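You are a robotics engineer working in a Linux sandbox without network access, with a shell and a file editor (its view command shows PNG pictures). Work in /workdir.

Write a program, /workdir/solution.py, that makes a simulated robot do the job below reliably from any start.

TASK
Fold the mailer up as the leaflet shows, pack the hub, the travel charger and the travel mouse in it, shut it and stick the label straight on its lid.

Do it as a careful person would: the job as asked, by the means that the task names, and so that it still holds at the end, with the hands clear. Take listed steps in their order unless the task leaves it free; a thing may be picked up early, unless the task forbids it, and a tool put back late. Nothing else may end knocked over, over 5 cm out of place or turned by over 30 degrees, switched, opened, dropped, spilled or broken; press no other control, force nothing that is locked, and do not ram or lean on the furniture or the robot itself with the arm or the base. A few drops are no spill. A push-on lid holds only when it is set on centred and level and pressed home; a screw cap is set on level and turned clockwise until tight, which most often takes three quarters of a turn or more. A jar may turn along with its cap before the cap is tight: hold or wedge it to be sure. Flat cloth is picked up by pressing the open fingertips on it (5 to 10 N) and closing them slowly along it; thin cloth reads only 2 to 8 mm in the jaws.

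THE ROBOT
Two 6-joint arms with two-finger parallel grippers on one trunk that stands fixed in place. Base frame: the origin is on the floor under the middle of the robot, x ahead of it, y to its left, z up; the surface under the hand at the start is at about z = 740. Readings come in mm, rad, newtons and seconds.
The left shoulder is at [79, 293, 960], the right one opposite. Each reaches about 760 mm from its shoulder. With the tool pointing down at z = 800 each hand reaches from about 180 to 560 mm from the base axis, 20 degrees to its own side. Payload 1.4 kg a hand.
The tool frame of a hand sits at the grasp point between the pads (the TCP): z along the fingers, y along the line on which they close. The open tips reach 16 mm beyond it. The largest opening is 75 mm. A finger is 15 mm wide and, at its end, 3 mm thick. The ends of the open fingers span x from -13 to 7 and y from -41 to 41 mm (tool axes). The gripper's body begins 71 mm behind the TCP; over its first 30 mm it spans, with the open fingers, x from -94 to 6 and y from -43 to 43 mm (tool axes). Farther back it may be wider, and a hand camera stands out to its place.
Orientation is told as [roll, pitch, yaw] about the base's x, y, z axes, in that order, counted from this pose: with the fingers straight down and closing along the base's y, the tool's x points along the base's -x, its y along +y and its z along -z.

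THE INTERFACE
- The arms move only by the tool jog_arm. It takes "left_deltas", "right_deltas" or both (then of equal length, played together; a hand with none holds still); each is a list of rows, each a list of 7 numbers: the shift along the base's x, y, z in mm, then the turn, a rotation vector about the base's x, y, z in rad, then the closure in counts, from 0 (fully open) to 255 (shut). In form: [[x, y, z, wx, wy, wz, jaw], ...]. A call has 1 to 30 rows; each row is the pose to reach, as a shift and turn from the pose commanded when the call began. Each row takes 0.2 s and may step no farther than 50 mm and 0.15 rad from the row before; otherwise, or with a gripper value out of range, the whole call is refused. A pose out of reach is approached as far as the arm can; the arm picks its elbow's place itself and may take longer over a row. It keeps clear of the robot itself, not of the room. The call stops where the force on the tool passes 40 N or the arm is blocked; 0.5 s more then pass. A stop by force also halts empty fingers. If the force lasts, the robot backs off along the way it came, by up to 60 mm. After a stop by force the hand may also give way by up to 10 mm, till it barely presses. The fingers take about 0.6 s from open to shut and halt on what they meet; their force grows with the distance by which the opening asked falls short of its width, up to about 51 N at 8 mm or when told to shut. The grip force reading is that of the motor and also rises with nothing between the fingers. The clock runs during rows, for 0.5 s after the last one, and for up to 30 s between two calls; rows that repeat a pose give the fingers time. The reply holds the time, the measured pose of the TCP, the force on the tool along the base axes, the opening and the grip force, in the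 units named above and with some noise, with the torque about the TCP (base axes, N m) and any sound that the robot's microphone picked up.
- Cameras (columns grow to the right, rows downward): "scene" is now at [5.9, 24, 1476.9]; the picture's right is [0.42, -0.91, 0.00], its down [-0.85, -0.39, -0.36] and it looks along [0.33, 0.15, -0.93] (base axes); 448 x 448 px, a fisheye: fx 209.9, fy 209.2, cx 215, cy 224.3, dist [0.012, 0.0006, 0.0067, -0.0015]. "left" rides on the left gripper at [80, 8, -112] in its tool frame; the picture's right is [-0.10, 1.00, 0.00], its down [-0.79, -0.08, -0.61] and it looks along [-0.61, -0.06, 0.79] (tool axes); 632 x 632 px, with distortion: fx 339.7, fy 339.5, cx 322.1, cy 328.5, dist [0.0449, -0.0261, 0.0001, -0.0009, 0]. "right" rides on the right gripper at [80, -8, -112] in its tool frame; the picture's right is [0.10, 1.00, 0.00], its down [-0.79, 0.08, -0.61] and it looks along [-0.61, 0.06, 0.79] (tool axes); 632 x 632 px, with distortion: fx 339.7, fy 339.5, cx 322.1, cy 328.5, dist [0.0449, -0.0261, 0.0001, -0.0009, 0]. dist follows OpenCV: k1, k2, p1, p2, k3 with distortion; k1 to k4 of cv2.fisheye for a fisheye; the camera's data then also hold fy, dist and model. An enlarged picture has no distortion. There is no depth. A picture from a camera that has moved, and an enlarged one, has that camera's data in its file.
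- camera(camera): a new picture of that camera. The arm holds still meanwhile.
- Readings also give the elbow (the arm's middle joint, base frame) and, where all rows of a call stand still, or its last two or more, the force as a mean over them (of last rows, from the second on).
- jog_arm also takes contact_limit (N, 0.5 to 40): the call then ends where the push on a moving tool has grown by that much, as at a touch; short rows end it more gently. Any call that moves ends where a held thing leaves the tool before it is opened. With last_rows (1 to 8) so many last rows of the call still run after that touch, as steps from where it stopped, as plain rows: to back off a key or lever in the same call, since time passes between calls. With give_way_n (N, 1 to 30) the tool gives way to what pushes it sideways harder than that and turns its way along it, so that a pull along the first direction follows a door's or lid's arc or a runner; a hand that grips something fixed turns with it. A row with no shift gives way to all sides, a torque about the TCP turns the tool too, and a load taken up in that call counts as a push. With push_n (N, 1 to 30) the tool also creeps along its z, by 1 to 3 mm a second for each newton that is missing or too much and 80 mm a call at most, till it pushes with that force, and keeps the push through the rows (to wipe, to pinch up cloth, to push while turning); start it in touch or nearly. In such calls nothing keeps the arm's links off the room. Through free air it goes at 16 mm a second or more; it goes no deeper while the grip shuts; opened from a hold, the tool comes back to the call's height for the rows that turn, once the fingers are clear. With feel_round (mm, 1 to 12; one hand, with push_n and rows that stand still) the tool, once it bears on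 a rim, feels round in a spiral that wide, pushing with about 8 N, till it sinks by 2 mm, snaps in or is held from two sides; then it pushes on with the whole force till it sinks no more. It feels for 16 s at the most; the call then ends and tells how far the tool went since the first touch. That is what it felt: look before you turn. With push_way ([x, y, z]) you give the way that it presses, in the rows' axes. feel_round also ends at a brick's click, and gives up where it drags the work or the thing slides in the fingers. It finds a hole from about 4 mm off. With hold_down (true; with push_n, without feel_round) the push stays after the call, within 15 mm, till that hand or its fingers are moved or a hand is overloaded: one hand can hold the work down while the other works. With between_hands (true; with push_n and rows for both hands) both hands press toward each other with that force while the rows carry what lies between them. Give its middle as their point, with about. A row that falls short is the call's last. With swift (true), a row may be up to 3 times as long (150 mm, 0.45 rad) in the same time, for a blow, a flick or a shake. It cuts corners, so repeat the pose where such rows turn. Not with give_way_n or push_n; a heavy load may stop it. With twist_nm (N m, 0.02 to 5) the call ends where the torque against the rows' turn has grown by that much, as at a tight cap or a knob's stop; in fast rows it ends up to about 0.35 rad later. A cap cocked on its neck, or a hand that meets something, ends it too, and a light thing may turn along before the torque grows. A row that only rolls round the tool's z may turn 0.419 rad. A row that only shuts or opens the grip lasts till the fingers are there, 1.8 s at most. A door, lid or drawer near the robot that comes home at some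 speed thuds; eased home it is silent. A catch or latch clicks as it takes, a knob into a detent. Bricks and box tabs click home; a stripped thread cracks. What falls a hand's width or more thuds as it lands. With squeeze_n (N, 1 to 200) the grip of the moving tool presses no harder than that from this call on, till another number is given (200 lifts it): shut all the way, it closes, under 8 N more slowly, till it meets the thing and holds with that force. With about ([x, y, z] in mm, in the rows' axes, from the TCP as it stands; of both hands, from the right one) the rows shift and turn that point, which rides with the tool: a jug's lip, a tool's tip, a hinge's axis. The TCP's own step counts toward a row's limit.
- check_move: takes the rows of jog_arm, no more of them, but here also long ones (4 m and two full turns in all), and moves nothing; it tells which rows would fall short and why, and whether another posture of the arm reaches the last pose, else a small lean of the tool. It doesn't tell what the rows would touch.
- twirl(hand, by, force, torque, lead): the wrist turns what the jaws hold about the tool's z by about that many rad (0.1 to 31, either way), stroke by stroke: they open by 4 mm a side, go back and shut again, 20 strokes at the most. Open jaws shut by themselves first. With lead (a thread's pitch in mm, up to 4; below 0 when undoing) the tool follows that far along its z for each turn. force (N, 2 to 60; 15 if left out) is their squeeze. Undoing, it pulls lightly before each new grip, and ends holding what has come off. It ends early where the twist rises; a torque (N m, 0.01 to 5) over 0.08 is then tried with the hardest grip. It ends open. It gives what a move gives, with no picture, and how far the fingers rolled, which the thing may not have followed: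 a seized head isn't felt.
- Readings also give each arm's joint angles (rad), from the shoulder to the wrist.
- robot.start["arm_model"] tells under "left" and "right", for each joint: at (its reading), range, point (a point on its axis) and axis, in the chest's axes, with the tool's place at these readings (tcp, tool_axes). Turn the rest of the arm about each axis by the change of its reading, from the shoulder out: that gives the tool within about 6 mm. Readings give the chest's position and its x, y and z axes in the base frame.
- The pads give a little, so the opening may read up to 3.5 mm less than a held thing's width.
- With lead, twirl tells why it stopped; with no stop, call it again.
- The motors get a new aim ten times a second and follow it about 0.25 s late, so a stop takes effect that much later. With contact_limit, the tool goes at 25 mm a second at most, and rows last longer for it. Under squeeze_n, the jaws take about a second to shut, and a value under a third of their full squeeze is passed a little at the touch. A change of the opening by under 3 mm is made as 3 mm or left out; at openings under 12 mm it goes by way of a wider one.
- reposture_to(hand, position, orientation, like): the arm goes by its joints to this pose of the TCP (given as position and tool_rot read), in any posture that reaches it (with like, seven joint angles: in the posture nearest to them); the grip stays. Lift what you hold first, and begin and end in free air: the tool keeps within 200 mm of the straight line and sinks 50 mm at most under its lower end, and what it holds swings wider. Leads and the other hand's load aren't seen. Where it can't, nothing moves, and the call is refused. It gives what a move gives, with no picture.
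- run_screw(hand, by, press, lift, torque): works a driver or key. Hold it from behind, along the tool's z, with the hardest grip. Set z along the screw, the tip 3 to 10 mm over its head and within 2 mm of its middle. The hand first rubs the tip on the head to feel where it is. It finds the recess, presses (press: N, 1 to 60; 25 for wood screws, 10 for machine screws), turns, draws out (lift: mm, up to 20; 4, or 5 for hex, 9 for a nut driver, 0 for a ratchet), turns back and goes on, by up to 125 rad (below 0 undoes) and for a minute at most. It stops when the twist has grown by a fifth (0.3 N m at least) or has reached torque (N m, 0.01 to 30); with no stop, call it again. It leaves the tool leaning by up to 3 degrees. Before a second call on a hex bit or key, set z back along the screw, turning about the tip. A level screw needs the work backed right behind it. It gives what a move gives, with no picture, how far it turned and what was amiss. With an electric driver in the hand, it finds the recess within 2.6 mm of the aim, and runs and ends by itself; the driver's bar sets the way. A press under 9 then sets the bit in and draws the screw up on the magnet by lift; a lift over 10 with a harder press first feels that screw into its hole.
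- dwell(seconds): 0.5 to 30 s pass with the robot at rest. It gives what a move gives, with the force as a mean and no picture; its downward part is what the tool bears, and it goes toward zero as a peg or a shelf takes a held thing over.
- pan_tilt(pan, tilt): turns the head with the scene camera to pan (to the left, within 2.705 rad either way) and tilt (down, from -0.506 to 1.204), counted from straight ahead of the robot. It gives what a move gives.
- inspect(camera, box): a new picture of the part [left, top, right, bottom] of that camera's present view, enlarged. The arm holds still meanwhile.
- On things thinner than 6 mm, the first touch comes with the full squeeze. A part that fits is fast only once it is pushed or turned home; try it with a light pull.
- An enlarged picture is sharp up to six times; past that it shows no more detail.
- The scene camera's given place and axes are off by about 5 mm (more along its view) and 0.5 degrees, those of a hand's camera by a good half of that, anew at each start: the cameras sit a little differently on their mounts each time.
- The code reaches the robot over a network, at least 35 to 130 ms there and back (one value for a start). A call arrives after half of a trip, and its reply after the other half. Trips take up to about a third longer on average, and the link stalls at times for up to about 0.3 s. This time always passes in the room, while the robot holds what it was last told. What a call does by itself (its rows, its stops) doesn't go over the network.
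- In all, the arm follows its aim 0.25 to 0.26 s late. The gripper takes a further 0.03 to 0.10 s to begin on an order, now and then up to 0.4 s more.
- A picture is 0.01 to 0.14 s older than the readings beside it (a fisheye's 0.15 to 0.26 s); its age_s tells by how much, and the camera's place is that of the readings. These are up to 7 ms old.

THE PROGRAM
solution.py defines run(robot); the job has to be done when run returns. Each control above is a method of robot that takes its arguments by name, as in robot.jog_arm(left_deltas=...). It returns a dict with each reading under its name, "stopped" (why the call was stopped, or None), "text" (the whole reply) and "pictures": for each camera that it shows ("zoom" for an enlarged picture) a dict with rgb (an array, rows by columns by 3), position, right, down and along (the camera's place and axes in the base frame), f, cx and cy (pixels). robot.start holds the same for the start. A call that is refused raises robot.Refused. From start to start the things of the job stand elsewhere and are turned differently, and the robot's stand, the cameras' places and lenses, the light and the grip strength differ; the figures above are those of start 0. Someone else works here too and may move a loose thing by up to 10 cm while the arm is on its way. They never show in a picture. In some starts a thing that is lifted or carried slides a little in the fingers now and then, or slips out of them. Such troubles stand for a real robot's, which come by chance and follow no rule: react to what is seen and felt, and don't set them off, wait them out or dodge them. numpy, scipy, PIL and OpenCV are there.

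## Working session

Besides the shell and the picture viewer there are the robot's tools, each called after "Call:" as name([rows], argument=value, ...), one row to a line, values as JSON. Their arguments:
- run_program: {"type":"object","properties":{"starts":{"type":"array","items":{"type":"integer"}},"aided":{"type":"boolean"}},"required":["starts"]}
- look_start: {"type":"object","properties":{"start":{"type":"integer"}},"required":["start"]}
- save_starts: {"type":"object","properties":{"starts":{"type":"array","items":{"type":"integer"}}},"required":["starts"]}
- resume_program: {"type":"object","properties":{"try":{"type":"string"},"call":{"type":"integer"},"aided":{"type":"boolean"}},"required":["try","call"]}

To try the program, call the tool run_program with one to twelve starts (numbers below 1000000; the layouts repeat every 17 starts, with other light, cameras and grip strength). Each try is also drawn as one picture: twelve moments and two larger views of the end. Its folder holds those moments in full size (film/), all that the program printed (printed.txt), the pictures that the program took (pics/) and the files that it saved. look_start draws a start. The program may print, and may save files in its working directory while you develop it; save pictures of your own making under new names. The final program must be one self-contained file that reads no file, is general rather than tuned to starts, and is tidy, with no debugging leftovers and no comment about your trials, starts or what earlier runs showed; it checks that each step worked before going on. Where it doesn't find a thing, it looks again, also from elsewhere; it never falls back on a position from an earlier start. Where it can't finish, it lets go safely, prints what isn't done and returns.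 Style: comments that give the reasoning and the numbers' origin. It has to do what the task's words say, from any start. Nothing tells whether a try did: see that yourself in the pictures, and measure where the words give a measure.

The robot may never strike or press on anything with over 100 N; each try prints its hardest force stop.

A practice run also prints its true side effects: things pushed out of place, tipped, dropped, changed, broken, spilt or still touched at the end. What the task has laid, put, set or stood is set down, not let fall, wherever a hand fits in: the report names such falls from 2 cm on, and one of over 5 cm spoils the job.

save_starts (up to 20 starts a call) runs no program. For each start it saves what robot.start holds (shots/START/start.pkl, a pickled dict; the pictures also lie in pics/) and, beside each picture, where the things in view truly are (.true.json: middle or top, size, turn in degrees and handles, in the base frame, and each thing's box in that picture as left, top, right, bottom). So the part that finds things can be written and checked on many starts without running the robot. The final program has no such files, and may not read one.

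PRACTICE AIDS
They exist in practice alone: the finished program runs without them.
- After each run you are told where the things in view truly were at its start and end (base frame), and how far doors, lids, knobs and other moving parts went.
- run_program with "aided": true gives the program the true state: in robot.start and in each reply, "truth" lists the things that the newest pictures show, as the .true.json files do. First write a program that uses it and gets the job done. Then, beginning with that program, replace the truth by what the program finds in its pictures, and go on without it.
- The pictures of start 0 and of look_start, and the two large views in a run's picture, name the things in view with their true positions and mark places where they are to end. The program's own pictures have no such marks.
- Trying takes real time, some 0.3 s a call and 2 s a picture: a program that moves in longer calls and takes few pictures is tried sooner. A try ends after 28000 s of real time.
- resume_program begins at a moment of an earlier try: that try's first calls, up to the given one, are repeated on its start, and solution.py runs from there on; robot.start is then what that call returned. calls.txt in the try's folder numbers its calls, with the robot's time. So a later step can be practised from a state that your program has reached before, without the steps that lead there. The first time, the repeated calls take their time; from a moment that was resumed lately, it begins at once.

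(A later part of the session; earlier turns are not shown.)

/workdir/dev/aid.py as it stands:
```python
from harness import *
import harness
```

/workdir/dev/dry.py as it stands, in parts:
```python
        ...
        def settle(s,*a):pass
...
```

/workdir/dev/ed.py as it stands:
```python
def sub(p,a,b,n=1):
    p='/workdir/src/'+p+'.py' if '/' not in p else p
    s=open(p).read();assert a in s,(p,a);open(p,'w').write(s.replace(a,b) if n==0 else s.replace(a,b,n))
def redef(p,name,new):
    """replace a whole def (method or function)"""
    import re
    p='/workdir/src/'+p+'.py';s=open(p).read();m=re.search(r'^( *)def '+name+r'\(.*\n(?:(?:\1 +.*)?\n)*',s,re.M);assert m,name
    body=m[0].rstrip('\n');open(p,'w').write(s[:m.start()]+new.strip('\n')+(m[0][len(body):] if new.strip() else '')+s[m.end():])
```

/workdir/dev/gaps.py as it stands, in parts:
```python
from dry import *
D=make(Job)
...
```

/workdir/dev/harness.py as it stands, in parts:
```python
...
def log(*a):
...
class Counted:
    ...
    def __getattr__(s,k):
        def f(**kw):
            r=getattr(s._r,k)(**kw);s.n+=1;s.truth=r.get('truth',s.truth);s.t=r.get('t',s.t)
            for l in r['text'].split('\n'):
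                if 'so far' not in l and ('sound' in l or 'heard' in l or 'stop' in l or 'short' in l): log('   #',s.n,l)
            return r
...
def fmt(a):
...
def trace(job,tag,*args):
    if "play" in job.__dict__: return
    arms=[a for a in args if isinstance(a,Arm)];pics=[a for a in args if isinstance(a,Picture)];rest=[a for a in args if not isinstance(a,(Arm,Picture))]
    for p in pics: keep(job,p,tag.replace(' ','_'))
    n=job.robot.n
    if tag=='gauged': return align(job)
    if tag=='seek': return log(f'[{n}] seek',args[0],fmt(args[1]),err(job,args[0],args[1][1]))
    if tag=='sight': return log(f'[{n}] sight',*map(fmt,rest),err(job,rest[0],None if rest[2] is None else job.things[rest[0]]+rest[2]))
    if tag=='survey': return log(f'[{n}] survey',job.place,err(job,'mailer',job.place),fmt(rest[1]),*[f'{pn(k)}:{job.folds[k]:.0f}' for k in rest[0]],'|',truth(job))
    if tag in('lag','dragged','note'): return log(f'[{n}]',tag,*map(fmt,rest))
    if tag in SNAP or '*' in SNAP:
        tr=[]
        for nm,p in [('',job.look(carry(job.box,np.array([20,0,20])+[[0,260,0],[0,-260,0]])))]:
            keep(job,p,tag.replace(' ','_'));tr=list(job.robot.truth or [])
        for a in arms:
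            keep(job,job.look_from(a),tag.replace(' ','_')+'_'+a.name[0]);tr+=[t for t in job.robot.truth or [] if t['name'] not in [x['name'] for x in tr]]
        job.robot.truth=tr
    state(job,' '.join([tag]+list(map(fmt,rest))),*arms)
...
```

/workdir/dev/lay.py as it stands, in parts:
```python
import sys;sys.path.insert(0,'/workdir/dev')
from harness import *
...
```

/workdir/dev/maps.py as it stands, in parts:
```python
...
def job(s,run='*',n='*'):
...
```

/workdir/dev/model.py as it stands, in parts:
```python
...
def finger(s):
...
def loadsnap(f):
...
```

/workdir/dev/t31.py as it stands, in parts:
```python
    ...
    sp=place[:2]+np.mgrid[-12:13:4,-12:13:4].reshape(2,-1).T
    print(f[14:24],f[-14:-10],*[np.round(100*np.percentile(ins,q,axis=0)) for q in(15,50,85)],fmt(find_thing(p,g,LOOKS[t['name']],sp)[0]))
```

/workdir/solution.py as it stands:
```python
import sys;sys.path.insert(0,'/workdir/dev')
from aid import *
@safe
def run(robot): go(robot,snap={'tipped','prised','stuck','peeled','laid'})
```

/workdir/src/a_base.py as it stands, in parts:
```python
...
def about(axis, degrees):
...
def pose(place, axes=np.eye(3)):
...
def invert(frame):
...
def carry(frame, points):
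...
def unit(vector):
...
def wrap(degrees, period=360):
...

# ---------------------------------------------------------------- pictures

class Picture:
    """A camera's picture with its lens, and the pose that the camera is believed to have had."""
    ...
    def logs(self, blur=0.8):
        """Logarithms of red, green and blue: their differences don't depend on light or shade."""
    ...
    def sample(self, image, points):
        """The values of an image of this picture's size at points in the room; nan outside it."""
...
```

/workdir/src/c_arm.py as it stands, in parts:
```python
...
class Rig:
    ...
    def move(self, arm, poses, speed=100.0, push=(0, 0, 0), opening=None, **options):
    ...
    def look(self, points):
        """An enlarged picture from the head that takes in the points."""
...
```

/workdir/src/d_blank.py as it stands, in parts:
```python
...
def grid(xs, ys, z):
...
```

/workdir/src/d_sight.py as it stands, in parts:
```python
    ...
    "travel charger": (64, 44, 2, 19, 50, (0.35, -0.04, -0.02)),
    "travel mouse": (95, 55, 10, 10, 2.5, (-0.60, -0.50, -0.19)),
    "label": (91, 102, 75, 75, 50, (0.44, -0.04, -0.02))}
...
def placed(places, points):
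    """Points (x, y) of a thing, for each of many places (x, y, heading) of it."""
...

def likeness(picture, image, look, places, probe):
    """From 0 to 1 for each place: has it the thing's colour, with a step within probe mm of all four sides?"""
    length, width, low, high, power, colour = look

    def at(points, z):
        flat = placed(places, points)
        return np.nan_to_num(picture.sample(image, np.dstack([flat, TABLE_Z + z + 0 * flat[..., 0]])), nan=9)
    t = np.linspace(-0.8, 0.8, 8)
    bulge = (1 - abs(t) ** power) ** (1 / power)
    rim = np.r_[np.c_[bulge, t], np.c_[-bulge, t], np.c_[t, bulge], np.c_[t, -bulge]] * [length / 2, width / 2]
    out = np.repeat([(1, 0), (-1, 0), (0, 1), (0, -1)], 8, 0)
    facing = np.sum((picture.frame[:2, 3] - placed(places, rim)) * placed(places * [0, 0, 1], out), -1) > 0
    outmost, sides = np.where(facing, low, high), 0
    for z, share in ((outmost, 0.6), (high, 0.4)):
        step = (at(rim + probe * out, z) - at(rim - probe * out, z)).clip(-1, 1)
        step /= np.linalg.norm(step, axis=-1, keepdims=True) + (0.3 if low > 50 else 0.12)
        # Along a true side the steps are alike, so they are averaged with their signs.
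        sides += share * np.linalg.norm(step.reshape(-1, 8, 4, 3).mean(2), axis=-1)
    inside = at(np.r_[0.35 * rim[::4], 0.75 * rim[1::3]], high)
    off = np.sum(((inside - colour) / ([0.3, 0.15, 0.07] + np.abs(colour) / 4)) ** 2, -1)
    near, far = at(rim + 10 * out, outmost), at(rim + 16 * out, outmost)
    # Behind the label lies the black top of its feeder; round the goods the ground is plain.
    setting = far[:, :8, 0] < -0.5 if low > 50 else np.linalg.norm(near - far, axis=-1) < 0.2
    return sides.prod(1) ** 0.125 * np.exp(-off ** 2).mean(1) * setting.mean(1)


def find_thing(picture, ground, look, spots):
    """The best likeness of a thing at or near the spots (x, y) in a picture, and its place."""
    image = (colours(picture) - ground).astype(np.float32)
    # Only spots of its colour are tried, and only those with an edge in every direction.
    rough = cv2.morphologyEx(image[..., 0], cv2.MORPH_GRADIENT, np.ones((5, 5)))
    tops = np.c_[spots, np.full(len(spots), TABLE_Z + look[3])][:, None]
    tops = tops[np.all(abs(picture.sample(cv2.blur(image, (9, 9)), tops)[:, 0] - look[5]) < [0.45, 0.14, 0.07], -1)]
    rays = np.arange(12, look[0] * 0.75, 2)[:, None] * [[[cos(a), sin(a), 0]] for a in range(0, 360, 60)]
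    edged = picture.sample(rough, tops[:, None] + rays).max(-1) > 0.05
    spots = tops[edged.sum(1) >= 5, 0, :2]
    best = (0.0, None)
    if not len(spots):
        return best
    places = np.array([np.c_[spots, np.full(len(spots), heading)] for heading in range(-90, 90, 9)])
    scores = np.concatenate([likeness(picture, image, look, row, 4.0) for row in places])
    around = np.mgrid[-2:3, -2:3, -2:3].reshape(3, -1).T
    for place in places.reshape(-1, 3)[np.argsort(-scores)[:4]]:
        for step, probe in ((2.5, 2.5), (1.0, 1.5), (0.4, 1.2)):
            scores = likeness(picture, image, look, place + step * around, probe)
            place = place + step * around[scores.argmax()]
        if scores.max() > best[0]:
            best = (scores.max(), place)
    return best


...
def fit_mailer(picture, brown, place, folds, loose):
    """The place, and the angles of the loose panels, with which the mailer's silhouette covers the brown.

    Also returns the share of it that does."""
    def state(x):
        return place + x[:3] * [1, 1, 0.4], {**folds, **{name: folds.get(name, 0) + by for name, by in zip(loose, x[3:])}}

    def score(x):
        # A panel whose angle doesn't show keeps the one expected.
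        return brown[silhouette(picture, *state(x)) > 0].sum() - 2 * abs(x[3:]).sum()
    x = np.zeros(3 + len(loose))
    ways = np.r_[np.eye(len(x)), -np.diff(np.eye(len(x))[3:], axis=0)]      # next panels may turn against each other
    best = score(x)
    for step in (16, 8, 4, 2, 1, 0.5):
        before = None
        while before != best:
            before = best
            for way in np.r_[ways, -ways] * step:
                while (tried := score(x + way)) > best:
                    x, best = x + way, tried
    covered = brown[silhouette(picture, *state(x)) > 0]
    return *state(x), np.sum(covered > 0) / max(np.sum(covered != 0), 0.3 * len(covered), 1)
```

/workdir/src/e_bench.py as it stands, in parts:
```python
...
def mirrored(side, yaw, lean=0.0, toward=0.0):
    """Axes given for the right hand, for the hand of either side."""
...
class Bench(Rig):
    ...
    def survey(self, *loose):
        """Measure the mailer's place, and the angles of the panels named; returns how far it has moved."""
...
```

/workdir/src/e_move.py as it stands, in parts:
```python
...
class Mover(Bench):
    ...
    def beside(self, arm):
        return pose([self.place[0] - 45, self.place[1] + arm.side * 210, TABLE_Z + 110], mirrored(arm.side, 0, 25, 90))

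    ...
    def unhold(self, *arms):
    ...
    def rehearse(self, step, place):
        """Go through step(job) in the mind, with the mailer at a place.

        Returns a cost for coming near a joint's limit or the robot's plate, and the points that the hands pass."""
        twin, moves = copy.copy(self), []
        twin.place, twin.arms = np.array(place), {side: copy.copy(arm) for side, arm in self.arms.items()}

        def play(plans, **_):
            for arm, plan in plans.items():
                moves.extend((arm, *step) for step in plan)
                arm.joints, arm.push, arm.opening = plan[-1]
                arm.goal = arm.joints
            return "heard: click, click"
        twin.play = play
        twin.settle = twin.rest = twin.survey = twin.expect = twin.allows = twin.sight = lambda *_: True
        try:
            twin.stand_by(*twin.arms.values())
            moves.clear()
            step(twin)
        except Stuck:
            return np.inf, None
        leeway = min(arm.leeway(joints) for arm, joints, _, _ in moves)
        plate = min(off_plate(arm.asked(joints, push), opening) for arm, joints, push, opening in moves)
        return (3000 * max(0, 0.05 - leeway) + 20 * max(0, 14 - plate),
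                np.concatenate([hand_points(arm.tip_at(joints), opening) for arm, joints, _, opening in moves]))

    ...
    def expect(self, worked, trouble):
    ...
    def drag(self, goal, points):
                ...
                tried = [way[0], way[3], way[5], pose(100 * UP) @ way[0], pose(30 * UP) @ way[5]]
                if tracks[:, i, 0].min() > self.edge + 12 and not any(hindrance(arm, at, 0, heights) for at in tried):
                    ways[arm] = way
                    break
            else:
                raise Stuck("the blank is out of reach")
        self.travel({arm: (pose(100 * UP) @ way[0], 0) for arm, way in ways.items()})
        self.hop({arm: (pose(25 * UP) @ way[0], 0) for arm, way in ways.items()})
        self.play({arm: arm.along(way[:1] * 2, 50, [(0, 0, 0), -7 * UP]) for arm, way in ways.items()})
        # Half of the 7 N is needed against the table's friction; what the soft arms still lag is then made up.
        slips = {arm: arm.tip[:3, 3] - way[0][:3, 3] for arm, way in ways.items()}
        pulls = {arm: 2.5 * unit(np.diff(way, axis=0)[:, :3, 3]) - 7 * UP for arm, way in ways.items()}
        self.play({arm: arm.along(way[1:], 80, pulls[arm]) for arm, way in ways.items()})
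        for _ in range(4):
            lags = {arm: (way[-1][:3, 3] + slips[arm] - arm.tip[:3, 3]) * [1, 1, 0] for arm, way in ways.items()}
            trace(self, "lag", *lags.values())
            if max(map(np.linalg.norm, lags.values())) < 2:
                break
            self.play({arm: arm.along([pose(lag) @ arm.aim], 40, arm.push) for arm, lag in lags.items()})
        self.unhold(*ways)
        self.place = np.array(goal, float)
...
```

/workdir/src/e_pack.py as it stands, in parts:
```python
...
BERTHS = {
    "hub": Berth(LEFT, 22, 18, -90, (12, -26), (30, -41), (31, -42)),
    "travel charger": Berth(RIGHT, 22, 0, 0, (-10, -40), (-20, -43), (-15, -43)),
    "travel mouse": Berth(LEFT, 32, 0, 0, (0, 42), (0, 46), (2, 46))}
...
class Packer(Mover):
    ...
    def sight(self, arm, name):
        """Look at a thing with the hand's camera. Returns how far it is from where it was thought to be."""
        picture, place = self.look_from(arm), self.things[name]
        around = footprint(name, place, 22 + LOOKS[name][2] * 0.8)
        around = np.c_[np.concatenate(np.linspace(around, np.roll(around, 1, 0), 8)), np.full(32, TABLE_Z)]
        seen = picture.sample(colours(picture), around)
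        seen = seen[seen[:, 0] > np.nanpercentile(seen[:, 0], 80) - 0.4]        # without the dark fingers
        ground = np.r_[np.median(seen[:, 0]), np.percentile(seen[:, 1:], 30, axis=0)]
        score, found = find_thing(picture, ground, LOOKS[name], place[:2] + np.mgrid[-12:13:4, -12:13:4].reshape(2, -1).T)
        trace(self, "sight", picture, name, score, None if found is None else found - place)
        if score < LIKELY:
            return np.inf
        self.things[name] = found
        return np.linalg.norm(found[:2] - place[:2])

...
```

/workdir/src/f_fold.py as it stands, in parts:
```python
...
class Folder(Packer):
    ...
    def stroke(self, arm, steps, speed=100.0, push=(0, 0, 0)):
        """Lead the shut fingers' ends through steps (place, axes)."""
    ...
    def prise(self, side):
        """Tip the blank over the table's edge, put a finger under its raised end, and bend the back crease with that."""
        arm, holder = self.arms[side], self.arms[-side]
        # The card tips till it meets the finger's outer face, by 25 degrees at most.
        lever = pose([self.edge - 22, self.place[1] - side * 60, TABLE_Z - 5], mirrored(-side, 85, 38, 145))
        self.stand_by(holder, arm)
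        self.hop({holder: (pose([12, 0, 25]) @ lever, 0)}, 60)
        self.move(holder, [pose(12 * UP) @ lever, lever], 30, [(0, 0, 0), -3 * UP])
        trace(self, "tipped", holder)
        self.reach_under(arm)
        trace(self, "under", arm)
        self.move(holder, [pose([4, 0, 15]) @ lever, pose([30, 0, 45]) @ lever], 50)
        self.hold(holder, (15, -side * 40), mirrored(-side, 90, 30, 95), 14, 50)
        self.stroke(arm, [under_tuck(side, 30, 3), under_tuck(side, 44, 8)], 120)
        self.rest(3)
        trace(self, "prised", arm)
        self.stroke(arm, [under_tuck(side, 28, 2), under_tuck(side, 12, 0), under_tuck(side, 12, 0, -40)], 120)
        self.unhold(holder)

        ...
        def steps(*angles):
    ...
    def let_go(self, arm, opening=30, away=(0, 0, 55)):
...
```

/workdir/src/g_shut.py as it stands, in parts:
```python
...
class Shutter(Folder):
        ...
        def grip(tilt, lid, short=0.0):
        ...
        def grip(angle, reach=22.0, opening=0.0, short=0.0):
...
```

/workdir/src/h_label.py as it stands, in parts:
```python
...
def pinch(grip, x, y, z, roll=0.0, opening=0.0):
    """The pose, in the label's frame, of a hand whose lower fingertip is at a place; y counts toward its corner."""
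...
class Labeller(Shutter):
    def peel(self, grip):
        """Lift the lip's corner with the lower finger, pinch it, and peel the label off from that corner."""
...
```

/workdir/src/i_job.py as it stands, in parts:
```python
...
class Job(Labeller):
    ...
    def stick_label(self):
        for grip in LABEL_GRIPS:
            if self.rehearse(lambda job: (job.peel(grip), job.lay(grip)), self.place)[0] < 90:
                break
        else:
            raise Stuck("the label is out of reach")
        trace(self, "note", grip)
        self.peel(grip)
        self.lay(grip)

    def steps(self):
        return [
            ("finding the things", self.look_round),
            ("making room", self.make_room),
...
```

```bash
cd /workdir/dev && cat > /tmp/e3.py <<'E'
import sys;sys.path.insert(0,'/workdir/dev')
from ed import *
sub('/workdir/dev/harness.py',"if 'so far' not in l and (","if 'of reach' in l or 'so far' not in l and (")
sub('d_sight','(-0.60, -0.50, -0.19)','(-0.70, -0.48, -0.18)')
sub('d_sight','def likeness(picture, image, look, places, probe):','def likeness(picture, image, look, spread, places, probe):')
sub('d_sight','((inside - colour) / ([0.3, 0.15, 0.07] + np.abs(colour) / 4))','((inside - colour) / spread)')
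sub('d_sight','def find_thing(picture, ground, look, spots):','def find_thing(picture, ground, look, spots, lenience=1.0):')
sub('d_sight','''    # Only spots of its colour''','''    spread = lenience * ([0.3, 0.15, 0.07] + np.abs(look[5]) / 4)
    # Only spots of its colour''')
sub('d_sight','< [0.45, 0.14, 0.07], -1)]','< spread, -1)]')
sub('d_sight','likeness(picture, image, look, row','likeness(picture, image, look, spread, row')
sub('d_sight','likeness(picture, image, look, place +','likeness(picture, image, look, spread, place +')
sub('e_pack','.reshape(2, -1).T)\n        trace','.reshape(2, -1).T, 1.6)\n        trace')
sub('d_sight','''    x = np.zeros(3 + len(loose))
    ways = np.r_[np.eye(len(x)), -np.diff(np.eye(len(x))[3:], axis=0)]      # next panels may turn against each other
    best = score(x)
    for step in (16, 8, 4, 2, 1, 0.5):
        before = None
        while before != best:
            before = best
            for way in np.r_[ways, -ways] * step:
                while (tried := score(x + way)) > best:
                    x, best = x + way, tried
''','''    ways = np.eye(3 + len(loose))
    x = climb(score, np.r_[ways, -np.diff(ways[3:], axis=0)])       # next panels may turn against each other
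''')
sub('a_base','''

# ---------------------------------------------------------------- pictures''','''

def climb(score, ways):
    """The numbers near zero that score highest, sought along the ways in ever shorter steps."""
    x = np.zeros(ways.shape[1])
    best = score(x)
    for step in (16, 8, 4, 2, 1, 0.5):
        before = None
        while before != best:
            before = best
            for way in np.r_[ways, -ways] * step:
                while (tried := score(x + way)) > best:
                    x, best = x + way, tried
    return x


# ---------------------------------------------------------------- pictures''')
sub('e_move','pose([self.place[0] - 45,','pose([max(self.place[0] - 45, 300),')
sub('e_move','''[(0, 0, 0), -7 * UP]) for arm, way in ways.items()})
        # Half of the 7 N is needed against the table's friction; what the soft arms still lag is then made up.
        slips = {arm: arm.tip[:3, 3] - way[0][:3, 3] for arm, way in ways.items()}
        pulls = {arm: 2.5 * unit(np.diff(way, axis=0)[:, :3, 3]) - 7 * UP for arm, way in ways.items()}
''','''[(0, 0, 0), -8 * UP]) for arm, way in ways.items()})
        # The push is right only at the height where the card stopped the finger.
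        slips = {arm: arm.tip[:3, 3] - way[0][:3, 3] for arm, way in ways.items()}
        trace(self, "lag", "slips", *slips.values())
        ways = {arm: pose(slips[arm] * UP) @ way for arm, way in ways.items()}
        # The table's friction takes 3 N; what the soft arms still lag is then made up.
        pulls = {arm: 3 * unit(np.diff(way, axis=0)[:, :3, 3]) - 8 * UP for arm, way in ways.items()}
''')
sub('f_fold','''        # The card tips till it meets the finger's outer face, by 25 degrees at most.
        lever = pose([self.edge - 22, self.place[1] - side * 60, TABLE_Z - 5], mirrored(-side, 85, 38, 145))
''','''        # The robot's plate allows no x under 175. A tilt of one in four is enough; at one in two the blank slides.
        x = max(self.edge - 30, 175)
        lever = pose([x, self.place[1] - side * 60, TABLE_Z + CARD - (self.edge - x) / 4], mirrored(-side, 85, 38, 145))
''')
sub('f_fold','[(0, 0, 0), -3 * UP])\n        trace(self, "tipped"','[(0, 0, 0), -1.5 * UP])\n        trace(self, "tipped"')
sub('e_pack','(12, -26), (30, -41), (31, -42))','(12, -26), (32, -42), (33, -42))')
sub('e_pack','Berth(RIGHT, 22, 0, 0, (-10, -40), (-20, -43), (-15, -43))','Berth(RIGHT, 20, 0, 0, (-14, -40), (-27, -43), (-18, -43))')
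redef('h_label','lay','''
    def label_on_lid(self, slope=0.0):
        """The label's place in the mailer's frame, and the share of it that is seen there."""
        picture = self.look(carry(self.box, grid([-90, 90], [-130, 130], LID_Z)).reshape(-1, 3))
        return self.fit_label(picture, slope)

    def fit_label(self, picture, slope):
        sheet = grid(np.arange(-44.5, 45), np.arange(-50, 51), 0).reshape(-1, 3)

        def seen(image, x):
            points = np.c_[placed(x * [1, 1, 0.5] + [0, LABEL_Y, 0], sheet), LID_Z + (45.5 - sheet[:, 0]) * sin(slope)]
            return np.nan_to_num(picture.sample(image, carry(self.box, points)), nan=-1)
        # In blue the label is lighter than the table by 0.45 and than the card by 1. Its print is closed over.
        blue = cv2.morphologyEx(picture.logs()[..., 2], cv2.MORPH_CLOSE, np.ones((15, 15)))
        white = np.clip((blue - np.percentile(seen(blue, np.zeros(3)), 80) + 0.3) / 0.1, -1, 1).astype(np.float32)
        x = climb(lambda x: seen(white, x).sum(), np.eye(3))
        trace(self, "label", picture, x * [1, 1, 0.5], np.mean(seen(white, x) > 0))
        return x * [1, 1, 0.5] + [0, LABEL_Y, 0], np.mean(seen(white, x) > 0)

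    def lay(self, grip):
        """Set the hanging label's far edge on the lid, lower it like a flap, and shift it till it lies straight."""
        arm, lean, goal = self.arms[RIGHT], grip[2], np.array([0, LABEL_Y, 0])

        def at(slope, roll=0.0, above=0.0):
            return self.box @ pose(goal + (LID_Z + above) * UP) @ pinch(
                grip, 45.5 - 60.7 * cos(slope) - 15 * sin(lean), 41, 60.7 * sin(slope) + 15 * cos(lean), roll)
        self.move(arm, [at(49, -6, 50), at(49, -6, 15)], 120)
        self.settle(arm)
        self.move(arm, [at(45, -5), at(30, -2), at(12)], 30)
        self.straighten(arm, goal)
        self.move(arm, [pose(-6 * UP) @ arm.aim], 30)
        trace(self, "laid", arm)

    def straighten(self, arm, goal):
        """Peeling turns the label in the jaws. It doesn't stick before it is pressed, so it can still be shifted."""
        for _ in range(5):
            place, seen = self.label_on_lid(8)
            self.expect(seen > 0.5, "the label isn't on the lid")
            if np.all(abs(place - goal) < [2.5, 4, 1.1]):
                return
            fix = pose(goal) @ invert(pose(place * [1, 1, 0], about(UP, place[2])))
            self.move(arm, [self.box @ fix @ invert(self.box) @ arm.aim] * 2, 30)

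    def stick(self):
        """Pin the label with the other hand, let go of it, and press it on all over."""
        arm, pinner, axes = self.arms[RIGHT], self.arms[LEFT], mirrored(LEFT, 70, 35, 105)
        self.stroke(pinner, [((30, 120, 130), axes), ((25, LABEL_Y, 90), axes), ((22, LABEL_Y, 68), axes)], 150)
        self.settle(pinner)
        self.stroke(pinner, [((22, LABEL_Y, LID_Z), axes)], 30, -3 * UP)
        self.move(arm, [arm.aim, arm.aim @ pose([0, 0, -30])], 40, opening=9, squeeze_n=200)
        trace(self, "out", arm, pinner)
        self.move(arm, [pose(10 * UP - 180 * self.box[:3, 1]) @ arm.aim, self.beside(arm)], 150)
        self.unhold(pinner)
        for x, ys in ((0, (0, -20, -41, 20, 41)), (30, range(41, -42, -20)), (-28, range(-41, 42, 20))):
            for y in ys:
                dab = [((x, LABEL_Y + y, LID_Z + z), axes) for z in (22 if x < 0 else 10, 0, 0, 10)]
                self.stroke(pinner, dab, 100, np.outer([0, 0, -5, 0], UP))
        self.let_go(pinner, 0, (0, 50, 30))
        trace(self, "stuck")
''')
sub('i_job','(job.peel(grip), job.lay(grip))','(job.peel(grip), job.lay(grip), job.stick())')
sub('i_job','        self.lay(grip)\n','        self.lay(grip)\n        self.stick()\n        self.survey("lid")\n        self.label_on_lid()\n')
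sub('e_move','twin.allows = twin.sight','twin.straighten = twin.sight')
redef('e_move','allows','')
sub('/workdir/dev/harness.py',"    if tag in('lag'","""    if tag=='label':
        T={t['name']:t for t in job.robot.truth or []};e=''
        if 'label' in T and 'mailer' in T: m,l=T['mailer'],T['label'];e=f"true {about(UP,-m['yaw']-90)@(np.array(l['centre'])-m['centre'])} {wrap(l['yaw']-m['yaw'])}"
        return log(f'[{n}] label',*map(fmt,rest),e)
    if tag in('lag'""")
E
python3 /tmp/e3.py; cat > t32.py <<'E'
from maps import *
import harness
harness.trace=lambda *a:None
j=job(6,'081');j.__class__=Job
for f in sorted(glob.glob('/workdir/runs/081*/snaps/*_laid.png')+glob.glob('/workdir/runs/081*/snaps/*_stuck.png')):
    d=loadsnap(f);j.place=d['place'];T={t['name']:t for t in d['truth']};m,l=T['mailer'],T['label']
    print(f[14:24],f[-14:],fmt(j.fit_label(d['pic'],0)),about(UP,-m['yaw']-90)@(np.array(l['centre'])-m['centre']),wrap(l['yaw']-m['yaw']))
E
python3 t32.py; sed -i "s/LOOKS\[t\['name'\]\],sp)/LOOKS[t['name']],sp,1.6)/" t31.py; python3 t31.py | awk '{print $NF}' | tr '\n' ' '
```

```text
081_start6 /0500_laid.png ([ 13.5 -14.5   8.8],0.93) [ 13.7 -15.3  70. ] 9.0
081_start6 0525_stuck.png ([ 12.5 -14.5   9.5],1.00) [ 11.7 -15.1  60. ] 9.0
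081_start7 /0419_laid.png ([ 12.  -12.5   9.2],0.93) [ 12. -13.  70.] 9.0
081_start7 0444_stuck.png ([ 10.5 -12.    9.8],1.00) [ 10. -13.  60.] 10.0
0.47 0.57 0.60 0.61 0.55 0.48 0.41 0.40 0.42 0.39 0.42 0.65 0.62 0.48 0.46 0.60 0.45 
```

```bash
cd /workdir/dev && cat > /tmp/e4.py <<'E'
import sys;sys.path.insert(0,'/workdir/dev')
from ed import *
sub('h_label','def label_on_lid(self, slope=0.0):','def label_on_lid(self):')
sub('h_label','''        return self.fit_label(picture, slope)

    def fit_label(self, picture, slope):
        sheet = grid(np.arange(-44.5, 45), np.arange(-50, 51), 0).reshape(-1, 3)
''','''        sheet = grid(np.arange(-44.5, 45), np.arange(-50, 51), LID_Z).reshape(-1, 3)
''')
sub('h_label','LID_Z + (45.5 - sheet[:, 0]) * sin(slope)]','sheet[:, 2]]')
sub('h_label','''at(12)], 30)
        self.straighten(arm, goal)
        self.move(arm, [pose(-6 * UP) @ arm.aim], 30)
''','''at(7)], 30)
        self.straighten(arm, goal)
''')
sub('h_label','self.label_on_lid(8)','self.label_on_lid()')
E
python3 /tmp/e4.py; python3 gaps.py prise
sed -i "s/snap={.*})/snap={'tipped','stuck'})/" ../solution.py
```

```text
prise GAP PLATE LEE 34
```

Call:
run_program(starts=[0,1,2,3,5,8], aided=true)

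```text
start 0: the program ran to its end; ended at 203 s after 141 calls; force stops 0; side effects: kit box left back ear is still touched; kit box right side is still touched; picture: runs/082_start0/film.png
truly, at the start (base frame, mm): mailer middle [472.0, 66.0, 741.0], turned 54.0 degrees; hub middle [414.0, 405.0, 748.0], turned -14.0 degrees; mailer inside top [469.0, 69.0, 743.0], turned 54.0 degrees; travel charger middle [306.0, -187.0, 751.0], turned -113.0 degrees; travel mouse middle [601.0, 321.0, 752.0], turned -124.0 degrees; label middle [531.0, -356.0, 815.0], turned -105.0 degrees; mailer lid middle [336.0, 165.0, 741.0], turned to -0.0 degrees (shut 90.0, open 0.0); mailer back wall middle [404.0, 116.0, 741.0], turned to -0.0 degrees (shut 90.0, open 0.0); mailer tuck flap middle [272.0, 212.0, 741.0], turned to -0.0 degrees (shut 90.0, open 0.0); mailer right lid wing middle [402.0, 257.0, 741.0], turned to 0.0 degrees (shut 90.0, open 0.0); mailer left lid wing middle [269.0, 75.0, 741.0], turned to 0.0 degrees (shut 90.0, open 0.0); mailer right back ear middle [478.0, 217.0, 741.0], turned to 0.0 degrees (shut 90.0, open 0.0); mailer left inner wall middle [358.0, -91.0, 741.0], turned to 0.0 degrees (shut 90.0, open 0.0); mailer left back ear middle [331.0, 15.0, 741.0], turned to 0.0 degrees (shut 90.0, open 0.0); mailer left wall top middle [376.0, -66.0, 741.0], turned to 0.0 degrees (shut 90.0, open 0.0); mailer left outer wall middle [395.0, -40.0, 741.0], turned to -0.0 degrees (shut 90.0, open 0.0)
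truly, at the end (base frame, mm): mailer middle [251.0, -12.0, 741.0], turned -81.0 degrees; mailer inside top [255.0, -11.0, 743.0], turned -81.0 degrees; travel charger middle [281.0, -357.0, 751.0], turned -146.0 degrees; label middle [531.0, -356.0, 815.0], turned -105.0 degrees; mailer right outer wall middle [271.0, -142.0, 741.0], turned to -0.0 degrees (shut 90.0, open 0.0); mailer left back ear middle [315.0, 124.0, 741.0], turned to 0.0 degrees (shut 90.0, open 0.0); mailer right wall top middle [275.0, -174.0, 742.0], turned to 0.4 degrees (shut 90.0, open 0.0); mailer left lid wing middle [402.0, 125.0, 742.0], turned to 0.0 degrees (shut 90.0, open 0.0); mailer right inner wall middle [280.0, -205.0, 742.0], turned to 0.1 degrees (shut 90.0, open 0.0); mailer right front ear middle [187.0, -148.0, 742.0], turned to 0.0 degrees (shut 90.0, open 0.0); mailer right back ear middle [352.0, -123.0, 742.0], turned to 0.1 degrees (shut 90.0, open 0.0); mailer left outer wall middle [231.0, 119.0, 742.0], turned to 0.0 degrees (shut 90.0, open 0.0); mailer back wall middle [335.0, 1.0, 741.0], turned to -0.0 degrees (shut 90.0, open 0.0); mailer left wall top middle [227.0, 150.0, 742.0], turned to 0.0 degrees (shut 90.0, open 0.0); mailer left inner wall middle [222.0, 181.0, 742.0], turned to 0.0 degrees (shut 90.0, open 0.0); mailer lid middle [418.0, 13.0, 742.0], turned to 0.0 degrees (shut 90.0, open 0.0)
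truly, parts that move: mailer lid turns from 90 (shut) to 0 (open) degrees: -0 at the start, -0 to -0 on the way, 0 at the end; mailer back wall turns from 90 (shut) to 0 (open) degrees: -0 at the start, -0.1 to -0 on the way, -0 at the end; mailer tuck flap turns from 90 (shut) to 0 (open) degrees: -0 at the start, -0 to 0.1 on the way, 0.1 at the end; mailer right lid wing turns from 90 (shut) to 0 (open) degrees: 0 at the start, 0 to 0 on the way, 0 at the end; mailer left lid wing turns from 90 (shut) to 0 (open) degrees: 0 at the start, 0 to 0 on the way, 0 at the end; mailer right back ear turns from 90 (shut) to 0 (open) degrees: 0 at the start, 0 to 0.1 on the way, 0.1 at the end; mailer left inner wall turns from 90 (shut) to 0 (open) degrees: 0 at the start, 0 to 0 on the way, 0 at the end; mailer left back ear turns from 90 (shut) to 0 (open) degrees: 0 at the start, 0 to 0.1 on the way, 0 at the end

start 1: the program ran to its end; ended at 500 s after 250 calls; force stops 0; side effects: kit box right side is still touched; picture: runs/082_start1/film.png
truly, at the start (base frame, mm): mailer middle [419.0, 37.0, 741.0], turned -91.0 degrees; hub middle [558.0, 265.0, 748.0], turned -106.0 degrees; mailer inside top [423.0, 37.0, 743.0], turned -91.0 degrees; travel charger middle [346.0, -248.0, 751.0], turned -26.0 degrees; travel mouse middle [473.0, 427.0, 752.0], turned -119.0 degrees; label middle [657.0, -173.0, 815.0], turned -52.0 degrees; mailer right front ear middle [333.0, -86.0, 741.0], turned to -0.0 degrees (shut 90.0, open 0.0); mailer right wall top middle [416.0, -127.0, 741.0], turned to 0.0 degrees (shut 90.0, open 0.0); mailer right outer wall middle [417.0, -95.0, 741.0], turned to -0.0 degrees (shut 90.0, open 0.0);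 mailer right inner wall middle [416.0, -158.0, 741.0], turned to 0.0 degrees (shut 90.0, open 0.0); mailer left front ear middle [337.0, 163.0, 741.0], turned to -0.0 degrees (shut 90.0, open 0.0); mailer front wall middle [334.0, 39.0, 741.0], turned to 0.0 degrees (shut 90.0, open 0.0); mailer left outer wall middle [421.0, 169.0, 741.0], turned to -0.0 degrees (shut 90.0, open 0.0); mailer left wall top middle [421.0, 201.0, 741.0], turned to 0.0 degrees (shut 90.0, open 0.0); mailer left inner wall middle [421.0, 232.0, 741.0], turned to 0.0 degrees (shut 90.0, open 0.0); mailer right back ear middle [500.0, -89.0, 741.0], turned to 0.0 degrees (shut 90.0, open 0.0)
truly, at the end (base frame, mm): mailer middle [371.0, 8.0, 747.0], turned -83.0 degrees; hub middle [558.0, 265.0, 748.0], turned -106.0 degrees; mailer inside top [375.0, 8.0, 749.0], turned -83.0 degrees; travel charger middle [326.0, -346.0, 751.0], turned -141.0 degrees; travel mouse middle [473.0, 427.0, 752.0], turned -119.0 degrees; label middle [657.0, -173.0, 815.0], turned -52.0 degrees; mailer right wall top middle [387.0, -126.0, 803.0], turned to 53.4 degrees (shut 90.0, open 0.0); mailer right inner wall middle [383.0, -97.0, 810.0], turned to 63.6 degrees (shut 90.0, open 0.0); mailer right outer wall middle [385.0, -111.0, 776.0], turned to 52.1 degrees (shut 90.0, open 0.0); mailer right front ear middle [351.0, -94.0, 780.0], turned to 88.2 degrees (shut 90.0, open 0.0); mailer right back ear middle [415.0, -88.0, 780.0], turned to 85.9 degrees (shut 90.0, open 0.0); mailer right lid wing middle [437.0, -92.0, 866.0], turned to -1.4 degrees (shut 90.0, open 0.0); mailer left lid wing middle [410.0, 132.0, 854.0], turned to -1.4 degrees (shut 90.0, open 0.0); mailer left wall top middle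 [359.0, 110.0, 799.0], turned to 80.9 degrees (shut 90.0, open 0.0); mailer front wall middle [315.0, 3.0, 775.0], turned to 89.9 degrees (shut 90.0, open 0.0); mailer left outer wall middle [358.0, 112.0, 770.0], turned to 89.6 degrees (shut 90.0, open 0.0)
truly, parts that move: mailer right front ear turns from 90 (shut) to 0 (open) degrees: -0 at the start, -3.4 to 151.8 on the way, 88.2 at the end; mailer right wall top turns from 90 (shut) to 0 (open) degrees: 0 at the start, -0.2 to 99 on the way, 53.4 at the end; mailer right outer wall turns from 90 (shut) to 0 (open) degrees: -0 at the start, -0 to 90.4 on the way, 52.1 at the end; mailer right inner wall turns from 90 (shut) to 0 (open) degrees: 0 at the start, 0 to 111.6 on the way, 63.6 at the end; mailer left front ear turns from 90 (shut) to 0 (open) degrees: -0 at the start, -15.8 to 143.9 on the way, 89.5 at the end; mailer front wall turns from 90 (shut) to 0 (open) degrees: 0 at the start, 0 to 143.6 on the way, 89.9 at the end; mailer left outer wall turns from 90 (shut) to 0 (open) degrees: -0 at the start, -0 to 90.5 on the way, 89.6 at the end; mailer left wall top turns from 90 (shut) to 0 (open) degrees: 0 at the start, -0.1 to 97.7 on the way, 80.9 at the end

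start 2: the program ran to its end; ended at 926 s after 492 calls; force stops 0; side effects: none; picture: runs/082_start2/film.png
truly, at the start (base frame, mm): mailer middle [435.0, 22.0, 741.0], turned 164.0 degrees; hub middle [351.0, 223.0, 748.0], turned -82.0 degrees; mailer inside top [434.0, 18.0, 743.0], turned 164.0 degrees; travel charger middle [322.0, -296.0, 751.0], turned -152.0 degrees; travel mouse middle [535.0, 248.0, 752.0], turned -135.0 degrees; label middle [488.0, -443.0, 815.0], turned -71.0 degrees; mailer right outer wall middle [308.0, 57.0, 741.0], turned to -0.0 degrees (shut 90.0, open 0.0); mailer tuck flap middle [367.0, -217.0, 741.0], turned to -0.0 degrees (shut 90.0, open 0.0); mailer right wall top middle [277.0, 66.0, 741.0], turned to 0.0 degrees (shut 90.0, open 0.0); mailer right front ear middle [337.0, 136.0, 741.0], turned to -0.0 degrees (shut 90.0, open 0.0); mailer right inner wall middle [247.0, 74.0, 741.0], turned to 0.0 degrees (shut 90.0, open 0.0); mailer lid middle [389.0, -141.0, 741.0], turned to -0.0 degrees (shut 90.0, open 0.0); mailer right back ear middle [292.0, -25.0, 741.0], turned to 0.0 degrees (shut 90.0, open 0.0); mailer right lid wing middle [280.0, -111.0, 741.0], turned to 0.0 degrees (shut 90.0, open 0.0); mailer front wall middle [458.0, 103.0, 741.0], turned to 0.0 degrees (shut 90.0, open 0.0); mailer left lid wing middle [497.0, -172.0, 741.0], turned to 0.0 degrees (shut 90.0, open 0.0)
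truly, at the end (base frame, mm): mailer middle [361.0, 0.0, 741.0], turned -79.0 degrees; travel charger middle [352.0, -47.0, 754.0], turned -79.0 degrees; travel mouse middle [359.0, 45.0, 755.0], turned -79.0 degrees; label middle [363.0, -20.0, 801.0], turned -79.0 degrees; mailer left wall top middle [342.0, 98.0, 799.0], turned to 81.0 degrees (shut 90.0, open 0.0); mailer left outer wall middle [341.0, 102.0, 770.0], turned to 89.6 degrees (shut 90.0, open 0.0); mailer left lid wing middle [342.0, 91.0, 778.0], turned to 88.8 degrees (shut 90.0, open 0.0); mailer left inner wall middle [343.0, 95.0, 772.0], turned to 98.2 degrees (shut 90.0, open 0.0); mailer right wall top middle [381.0, -98.0, 799.0], turned to 80.9 degrees (shut 90.0, open 0.0); mailer left front ear middle [311.0, 92.0, 769.0], turned to 89.5 degrees (shut 90.0, open 0.0); mailer right front ear middle [349.0, -104.0, 769.0], turned to 89.5 degrees (shut 90.0, open 0.0); mailer right outer wall middle [381.0, -101.0, 770.0], turned to 89.6 degrees (shut 90.0, open 0.0); mailer right lid wing middle [378.0, -91.0, 778.0], turned to 88.8 degrees (shut 90.0, open 0.0); mailer right inner wall middle [380.0, -94.0, 772.0], turned to 98.3 degrees (shut 90.0, open 0.0); orange clip caddy middle [290.0, 350.0, 759.0], turned -84.0 degrees; mailer lid middle [362.0, 0.0, 799.0], turned to 87.8 degrees (shut 90.0, open 0.0)
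truly, parts that move: mailer right outer wall turns from 90 (shut) to 0 (open) degrees: -0 at the start, -0 to 90.4 on the way, 89.6 at the end; mailer tuck flap turns from 90 (shut) to 0 (open) degrees: -0 at the start, -0.8 to 113.4 on the way, 91.7 at the end; mailer right wall top turns from 90 (shut) to 0 (open) degrees: 0 at the start, -0.1 to 98.5 on the way, 80.9 at the end; mailer right front ear turns from 90 (shut) to 0 (open) degrees: -0 at the start, -17.2 to 155 on the way, 89.5 at the end; mailer right inner wall turns from 90 (shut) to 0 (open) degrees: 0 at the start, 0 to 109.4 on the way, 98.3 at the end; mailer lid turns from 90 (shut) to 0 (open) degrees: -0 at the start, -25.1 to 88.2 on the way, 87.8 at the end; mailer right back ear turns from 90 (shut) to 0 (open) degrees: 0 at the start, -1 to 141.5 on the way, 89.5 at the end; mailer right lid wing turns from 90 (shut) to 0 (open) degrees: 0 at the start, -2.4 to 148.9 on the way, 88.8 at the end

start 3: the program ran to its end; ended at 271 s after 184 calls; force stops 0; side effects: none; picture: runs/082_start3/film.png
truly, at the start (base frame, mm): mailer middle [315.0, -21.0, 741.0], turned -85.0 degrees; hub middle [334.0, 278.0, 748.0], turned 172.0 degrees; mailer inside top [319.0, -21.0, 743.0], turned -85.0 degrees; travel charger middle [288.0, -392.0, 751.0], turned -67.0 degrees; travel mouse middle [526.0, 177.0, 752.0], turned -99.0 degrees; label middle [393.0, -411.0, 815.0], turned -112.0 degrees; mailer left front ear middle [220.0, 96.0, 741.0], turned to -0.0 degrees (shut 90.0, open 0.0); mailer left outer wall middle [303.0, 110.0, 741.0], turned to -0.0 degrees (shut 90.0, open 0.0); mailer front wall middle [230.0, -29.0, 741.0], turned to 0.0 degrees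 (shut 90.0, open 0.0); mailer left wall top middle [300.0, 142.0, 741.0], turned to 0.0 degrees (shut 90.0, open 0.0); mailer left inner wall middle [297.0, 173.0, 741.0], turned to 0.0 degrees (shut 90.0, open 0.0); mailer right inner wall middle [332.0, -215.0, 741.0], turned to 0.0 degrees (shut 90.0, open 0.0); mailer left back ear middle [387.0, 111.0, 741.0], turned to 0.0 degrees (shut 90.0, open 0.0); mailer right wall top middle [329.0, -184.0, 741.0], turned to 0.0 degrees (shut 90.0, open 0.0); mailer back wall middle [400.0, -13.0, 741.0], turned to -0.0 degrees (shut 90.0, open 0.0); mailer right outer wall middle [327.0, -153.0, 741.0], turned to -0.0 degrees (shut 90.0, open 0.0)
truly, at the end (base frame, mm): mailer middle [231.0, -9.0, 742.0], turned -84.0 degrees; mailer inside top [235.0, -9.0, 743.0], turned -84.0 degrees; travel charger middle [262.0, -433.0, 751.0], turned 17.0 degrees; label middle [393.0, -411.0, 815.0], turned -112.0 degrees; mailer right inner wall middle [252.0, -203.0, 742.0], turned to 0.2 degrees (shut 90.0, open 0.0); mailer right wall top middle [248.0, -172.0, 742.0], turned to -0.2 degrees (shut 90.0, open 0.0); mailer right outer wall middle [245.0, -140.0, 742.0], turned to 0.0 degrees (shut 90.0, open 0.0); mailer right back ear middle [327.0, -124.0, 741.0], turned to -0.0 degrees (shut 90.0, open 0.0); mailer back wall middle [315.0, 0.0, 741.0], turned to 0.1 degrees (shut 90.0, open 0.0); mailer lid middle [398.0, 9.0, 742.0], turned to 0.1 degrees (shut 90.0, open 0.0); mailer right front ear middle [161.0, -142.0, 742.0], turned to 0.0 degrees (shut 90.0, open 0.0); mailer right lid wing middle [411.0, -103.0, 742.0], turned to 0.4 degrees (shut 90.0, open 0.0); mailer tuck flap middle [477.0, 18.0, 742.0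], turned to 0.0 degrees (shut 90.0, open 0.0); mailer left lid wing middle [387.0, 122.0, 742.0], turned to 0.0 degrees (shut 90.0, open 0.0); mailer left back ear middle [300.0, 124.0, 742.0], turned to 0.0 degrees (shut 90.0, open 0.0); mailer front wall middle [146.0, -18.0, 742.0], turned to -0.2 degrees (shut 90.0, open 0.0)
truly, parts that move: mailer left front ear turns from 90 (shut) to 0 (open) degrees: -0 at the start, -0 to -0 on the way, 0 at the end; mailer left outer wall turns from 90 (shut) to 0 (open) degrees: -0 at the start, -0 to -0 on the way, 0 at the end; mailer front wall turns from 90 (shut) to 0 (open) degrees: 0 at the start, -0.2 to 0 on the way, -0.2 at the end; mailer left wall top turns from 90 (shut) to 0 (open) degrees: 0 at the start, -0.2 to 0 on the way, -0.1 at the end; mailer left inner wall turns from 90 (shut) to 0 (open) degrees: 0 at the start, 0 to 0.2 on the way, 0.1 at the end; mailer right inner wall turns from 90 (shut) to 0 (open) degrees: 0 at the start, 0 to 0.2 on the way, 0.2 at the end; mailer left back ear turns from 90 (shut) to 0 (open) degrees: 0 at the start, 0 to 0 on the way, 0 at the end; mailer right wall top turns from 90 (shut) to 0 (open) degrees: 0 at the start, -0.2 to 0 on the way, -0.2 at the end

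start 5: the program ran to its end; ended at 401 s after 247 calls; force stops 0; side effects: kit box front is still touched; kit box back is still touched; picture: runs/082_start5/film.png
truly, at the start (base frame, mm): mailer middle [480.0, 81.0, 741.0], turned 146.0 degrees; hub middle [422.0, 401.0, 748.0], turned 172.0 degrees; mailer inside top [477.0, 77.0, 743.0], turned 146.0 degrees; travel charger middle [316.0, -321.0, 751.0], turned -165.0 degrees; travel mouse middle [503.0, 289.0, 752.0], turned 77.0 degrees; label middle [515.0, -237.0, 815.0], turned -97.0 degrees; mailer right inner wall middle [317.0, 189.0, 741.0], turned to 0.0 degrees (shut 90.0, open 0.0); mailer right wall top middle [343.0, 172.0, 741.0], turned to 0.0 degrees (shut 90.0, open 0.0); mailer right outer wall middle [370.0, 154.0, 741.0], turned to -0.0 degrees (shut 90.0, open 0.0); mailer right front ear middle [422.0, 220.0, 741.0], turned to -0.0 degrees (shut 90.0, open 0.0); mailer right back ear middle [329.0, 80.0, 741.0], turned to 0.0 degrees (shut 90.0, open 0.0); orange clip caddy middle [290.0, 400.0, 759.0], turned -84.0 degrees; mailer tuck flap middle [342.0, -126.0, 741.0], turned to -0.0 degrees (shut 90.0, open 0.0); mailer right lid wing middle [292.0, 2.0, 741.0], turned to 0.0 degrees (shut 90.0, open 0.0); mailer front wall middle [527.0, 151.0, 741.0], turned to 0.0 degrees (shut 90.0, open 0.0); mailer lid middle [386.0, -60.0, 741.0], turned to -0.0 degrees (shut 90.0, open 0.0)
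truly, at the end (base frame, mm): mailer middle [365.0, 86.0, 787.0], turned -95.0 degrees; mailer inside top [368.0, 85.0, 785.0], turned -95.0 degrees; travel charger middle [361.0, -443.0, 751.0], turned -76.0 degrees; label middle [515.0, -237.0, 815.0], turned -97.0 degrees; mailer back wall middle [430.0, 80.0, 743.0], turned to 46.8 degrees (shut 90.0, open 0.0); mailer front wall middle [311.0, 90.0, 853.0], turned to 4.5 degrees (shut 90.0, open 0.0); mailer lid middle [513.0, 73.0, 741.0], turned to 2.6 degrees (shut 90.0, open 0.0); mailer right front ear middle [301.0, -34.0, 852.0], turned to 0.1 degrees (shut 90.0, open 0.0); mailer left back ear middle [439.0, 204.0, 743.0], turned to 0.1 degrees (shut 90.0, open 0.0); mailer left lid wing middle [523.0, 185.0, 742.0], turned to 0.1 degrees (shut 90.0, open 0.0); mailer left outer wall middle [376.0, 217.0, 787.0], turned to 1.1 degrees (shut 90.0, open 0.0); mailer right outer wall middle [354.0, -46.0, 787.0], turned to 1.1 degrees (shut 90.0, open 0.0); mailer left wall top middle [379.0, 249.0, 788.0], turned to -0.1 degrees (shut 90.0, open 0.0); mailer tuck flap middle [592.0, 66.0, 742.0], turned to 0.1 degrees (shut 90.0, open 0.0); mailer right wall top middle [351.0, -78.0, 788.0], turned to -0.1 degrees (shut 90.0, open 0.0); mailer right back ear middle [418.0, -44.0, 743.0], turned to 0.0 degrees (shut 90.0, open 0.0)
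truly, parts that move: mailer right inner wall turns from 90 (shut) to 0 (open) degrees: 0 at the start, 0 to 0.1 on the way, 0.1 at the end; mailer right wall top turns from 90 (shut) to 0 (open) degrees: 0 at the start, -0.1 to 0 on the way, -0.1 at the end; mailer right outer wall turns from 90 (shut) to 0 (open) degrees: -0 at the start, -0 to 2.2 on the way, 1.1 at the end; mailer right front ear turns from 90 (shut) to 0 (open) degrees: -0 at the start, -0 to 0.1 on the way, 0.1 at the end; mailer right back ear turns from 90 (shut) to 0 (open) degrees: 0 at the start, 0 to 0 on the way, 0 at the end; mailer tuck flap turns from 90 (shut) to 0 (open) degrees: -0 at the start, -0 to 0.1 on the way, 0.1 at the end; mailer right lid wing turns from 90 (shut) to 0 (open) degrees: 0 at the start, 0 to 0 on the way, 0 at the end; mailer front wall turns from 90 (shut) to 0 (open) degrees: 0 at the start, 0 to 4.5 on the way, 4.5 at the end

start 8: the program ran to its end; ended at 325 s after 211 calls; force stops 0; side effects: kit box front is still touched; kit box back is still touched; picture: runs/082_start8/film.png
truly, at the start (base frame, mm): mailer middle [412.0, -159.0, 741.0], turned 19.0 degrees; hub middle [399.0, 338.0, 748.0], turned -67.0 degrees; mailer inside top [410.0, -156.0, 743.0], turned 19.0 degrees; travel charger middle [299.0, -445.0, 751.0], turned -27.0 degrees; travel mouse middle [463.0, 470.0, 752.0], turned 97.0 degrees; label middle [388.0, -397.0, 815.0], turned -81.0 degrees; orange clip caddy middle [290.0, 350.0, 759.0], turned -84.0 degrees; mailer left front ear middle [321.0, -279.0, 741.0], turned to -0.0 degrees (shut 90.0, open 0.0); mailer left outer wall middle [287.0, -203.0, 741.0], turned to -0.0 degrees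 (shut 90.0, open 0.0); mailer left wall top middle [257.0, -213.0, 741.0], turned to 0.0 degrees (shut 90.0, open 0.0); mailer front wall middle [439.0, -239.0, 741.0], turned to 0.0 degrees (shut 90.0, open 0.0); label feeder middle [425.0, -391.0, 777.0], turned -81.0 degrees; mailer left inner wall middle [227.0, -223.0, 741.0], turned to 0.0 degrees (shut 90.0, open 0.0); mailer left back ear middle [266.0, -121.0, 741.0], turned to 0.0 degrees (shut 90.0, open 0.0); mailer back wall middle [384.0, -79.0, 741.0], turned to -0.0 degrees (shut 90.0, open 0.0); mailer right front ear middle [557.0, -198.0, 741.0], turned to -0.0 degrees (shut 90.0, open 0.0)
truly, at the end (base frame, mm): mailer middle [376.0, -16.0, 793.0], turned -97.0 degrees; mailer inside top [379.0, -16.0, 790.0], turned -97.0 degrees; travel mouse middle [463.0, 470.0, 752.0], turned 97.0 degrees; label middle [388.0, -397.0, 815.0], turned -81.0 degrees; mailer back wall middle [434.0, -23.0, 743.0], turned to 53.9 degrees (shut 90.0, open 0.0); mailer front wall middle [333.0, -11.0, 865.0], turned to 4.4 degrees (shut 90.0, open 0.0); mailer lid middle [517.0, -32.0, 741.0], turned to 3.6 degrees (shut 90.0, open 0.0); mailer right front ear middle [319.0, -135.0, 864.0], turned to 0.0 degrees (shut 90.0, open 0.0); mailer left back ear middle [447.0, 102.0, 743.0], turned to 0.1 degrees (shut 90.0, open 0.0); mailer left lid wing middle [531.0, 80.0, 742.0], turned to 0.2 degrees (shut 90.0, open 0.0); mailer left outer wall middle [392.0, 115.0, 793.0], turned to 1.0 degrees (shut 90.0, open 0.0); mailer right outer wall middle [361.0, -147.0, 793.0], turned to 1.0 degrees (shut 90.0, open 0.0); mailer left wall top middle [396.0, 147.0, 793.0], turned to -0.1 degrees (shut 90.0, open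 0.0); mailer tuck flap middle [596.0, -41.0, 742.0], turned to 0.1 degrees (shut 90.0, open 0.0); mailer right wall top middle [358.0, -179.0, 793.0], turned to -0.1 degrees (shut 90.0, open 0.0); mailer right back ear middle [419.0, -146.0, 743.0], turned to 0.1 degrees (shut 90.0, open 0.0)
truly, parts that move: mailer left front ear turns from 90 (shut) to 0 (open) degrees: -0 at the start, -0 to 0.1 on the way, 0.1 at the end; mailer left outer wall turns from 90 (shut) to 0 (open) degrees: -0 at the start, -0 to 2.3 on the way, 1 at the end; mailer left wall top turns from 90 (shut) to 0 (open) degrees: 0 at the start, -0.1 to 0 on the way, -0.1 at the end; mailer front wall turns from 90 (shut) to 0 (open) degrees: 0 at the start, 0 to 4.4 on the way, 4.4 at the end; mailer left inner wall turns from 90 (shut) to 0 (open) degrees: 0 at the start, 0 to 0.1 on the way, 0.1 at the end; mailer left back ear turns from 90 (shut) to 0 (open) degrees: 0 at the start, 0 to 0.1 on the way, 0.1 at the end; mailer back wall turns from 90 (shut) to 0 (open) degrees: -0 at the start, -0.8 to 57.9 on the way, 53.9 at the end; mailer right front ear turns from 90 (shut) to 0 (open) degrees: -0 at the start, -0 to 0.1 on the way, 0 at the end
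```

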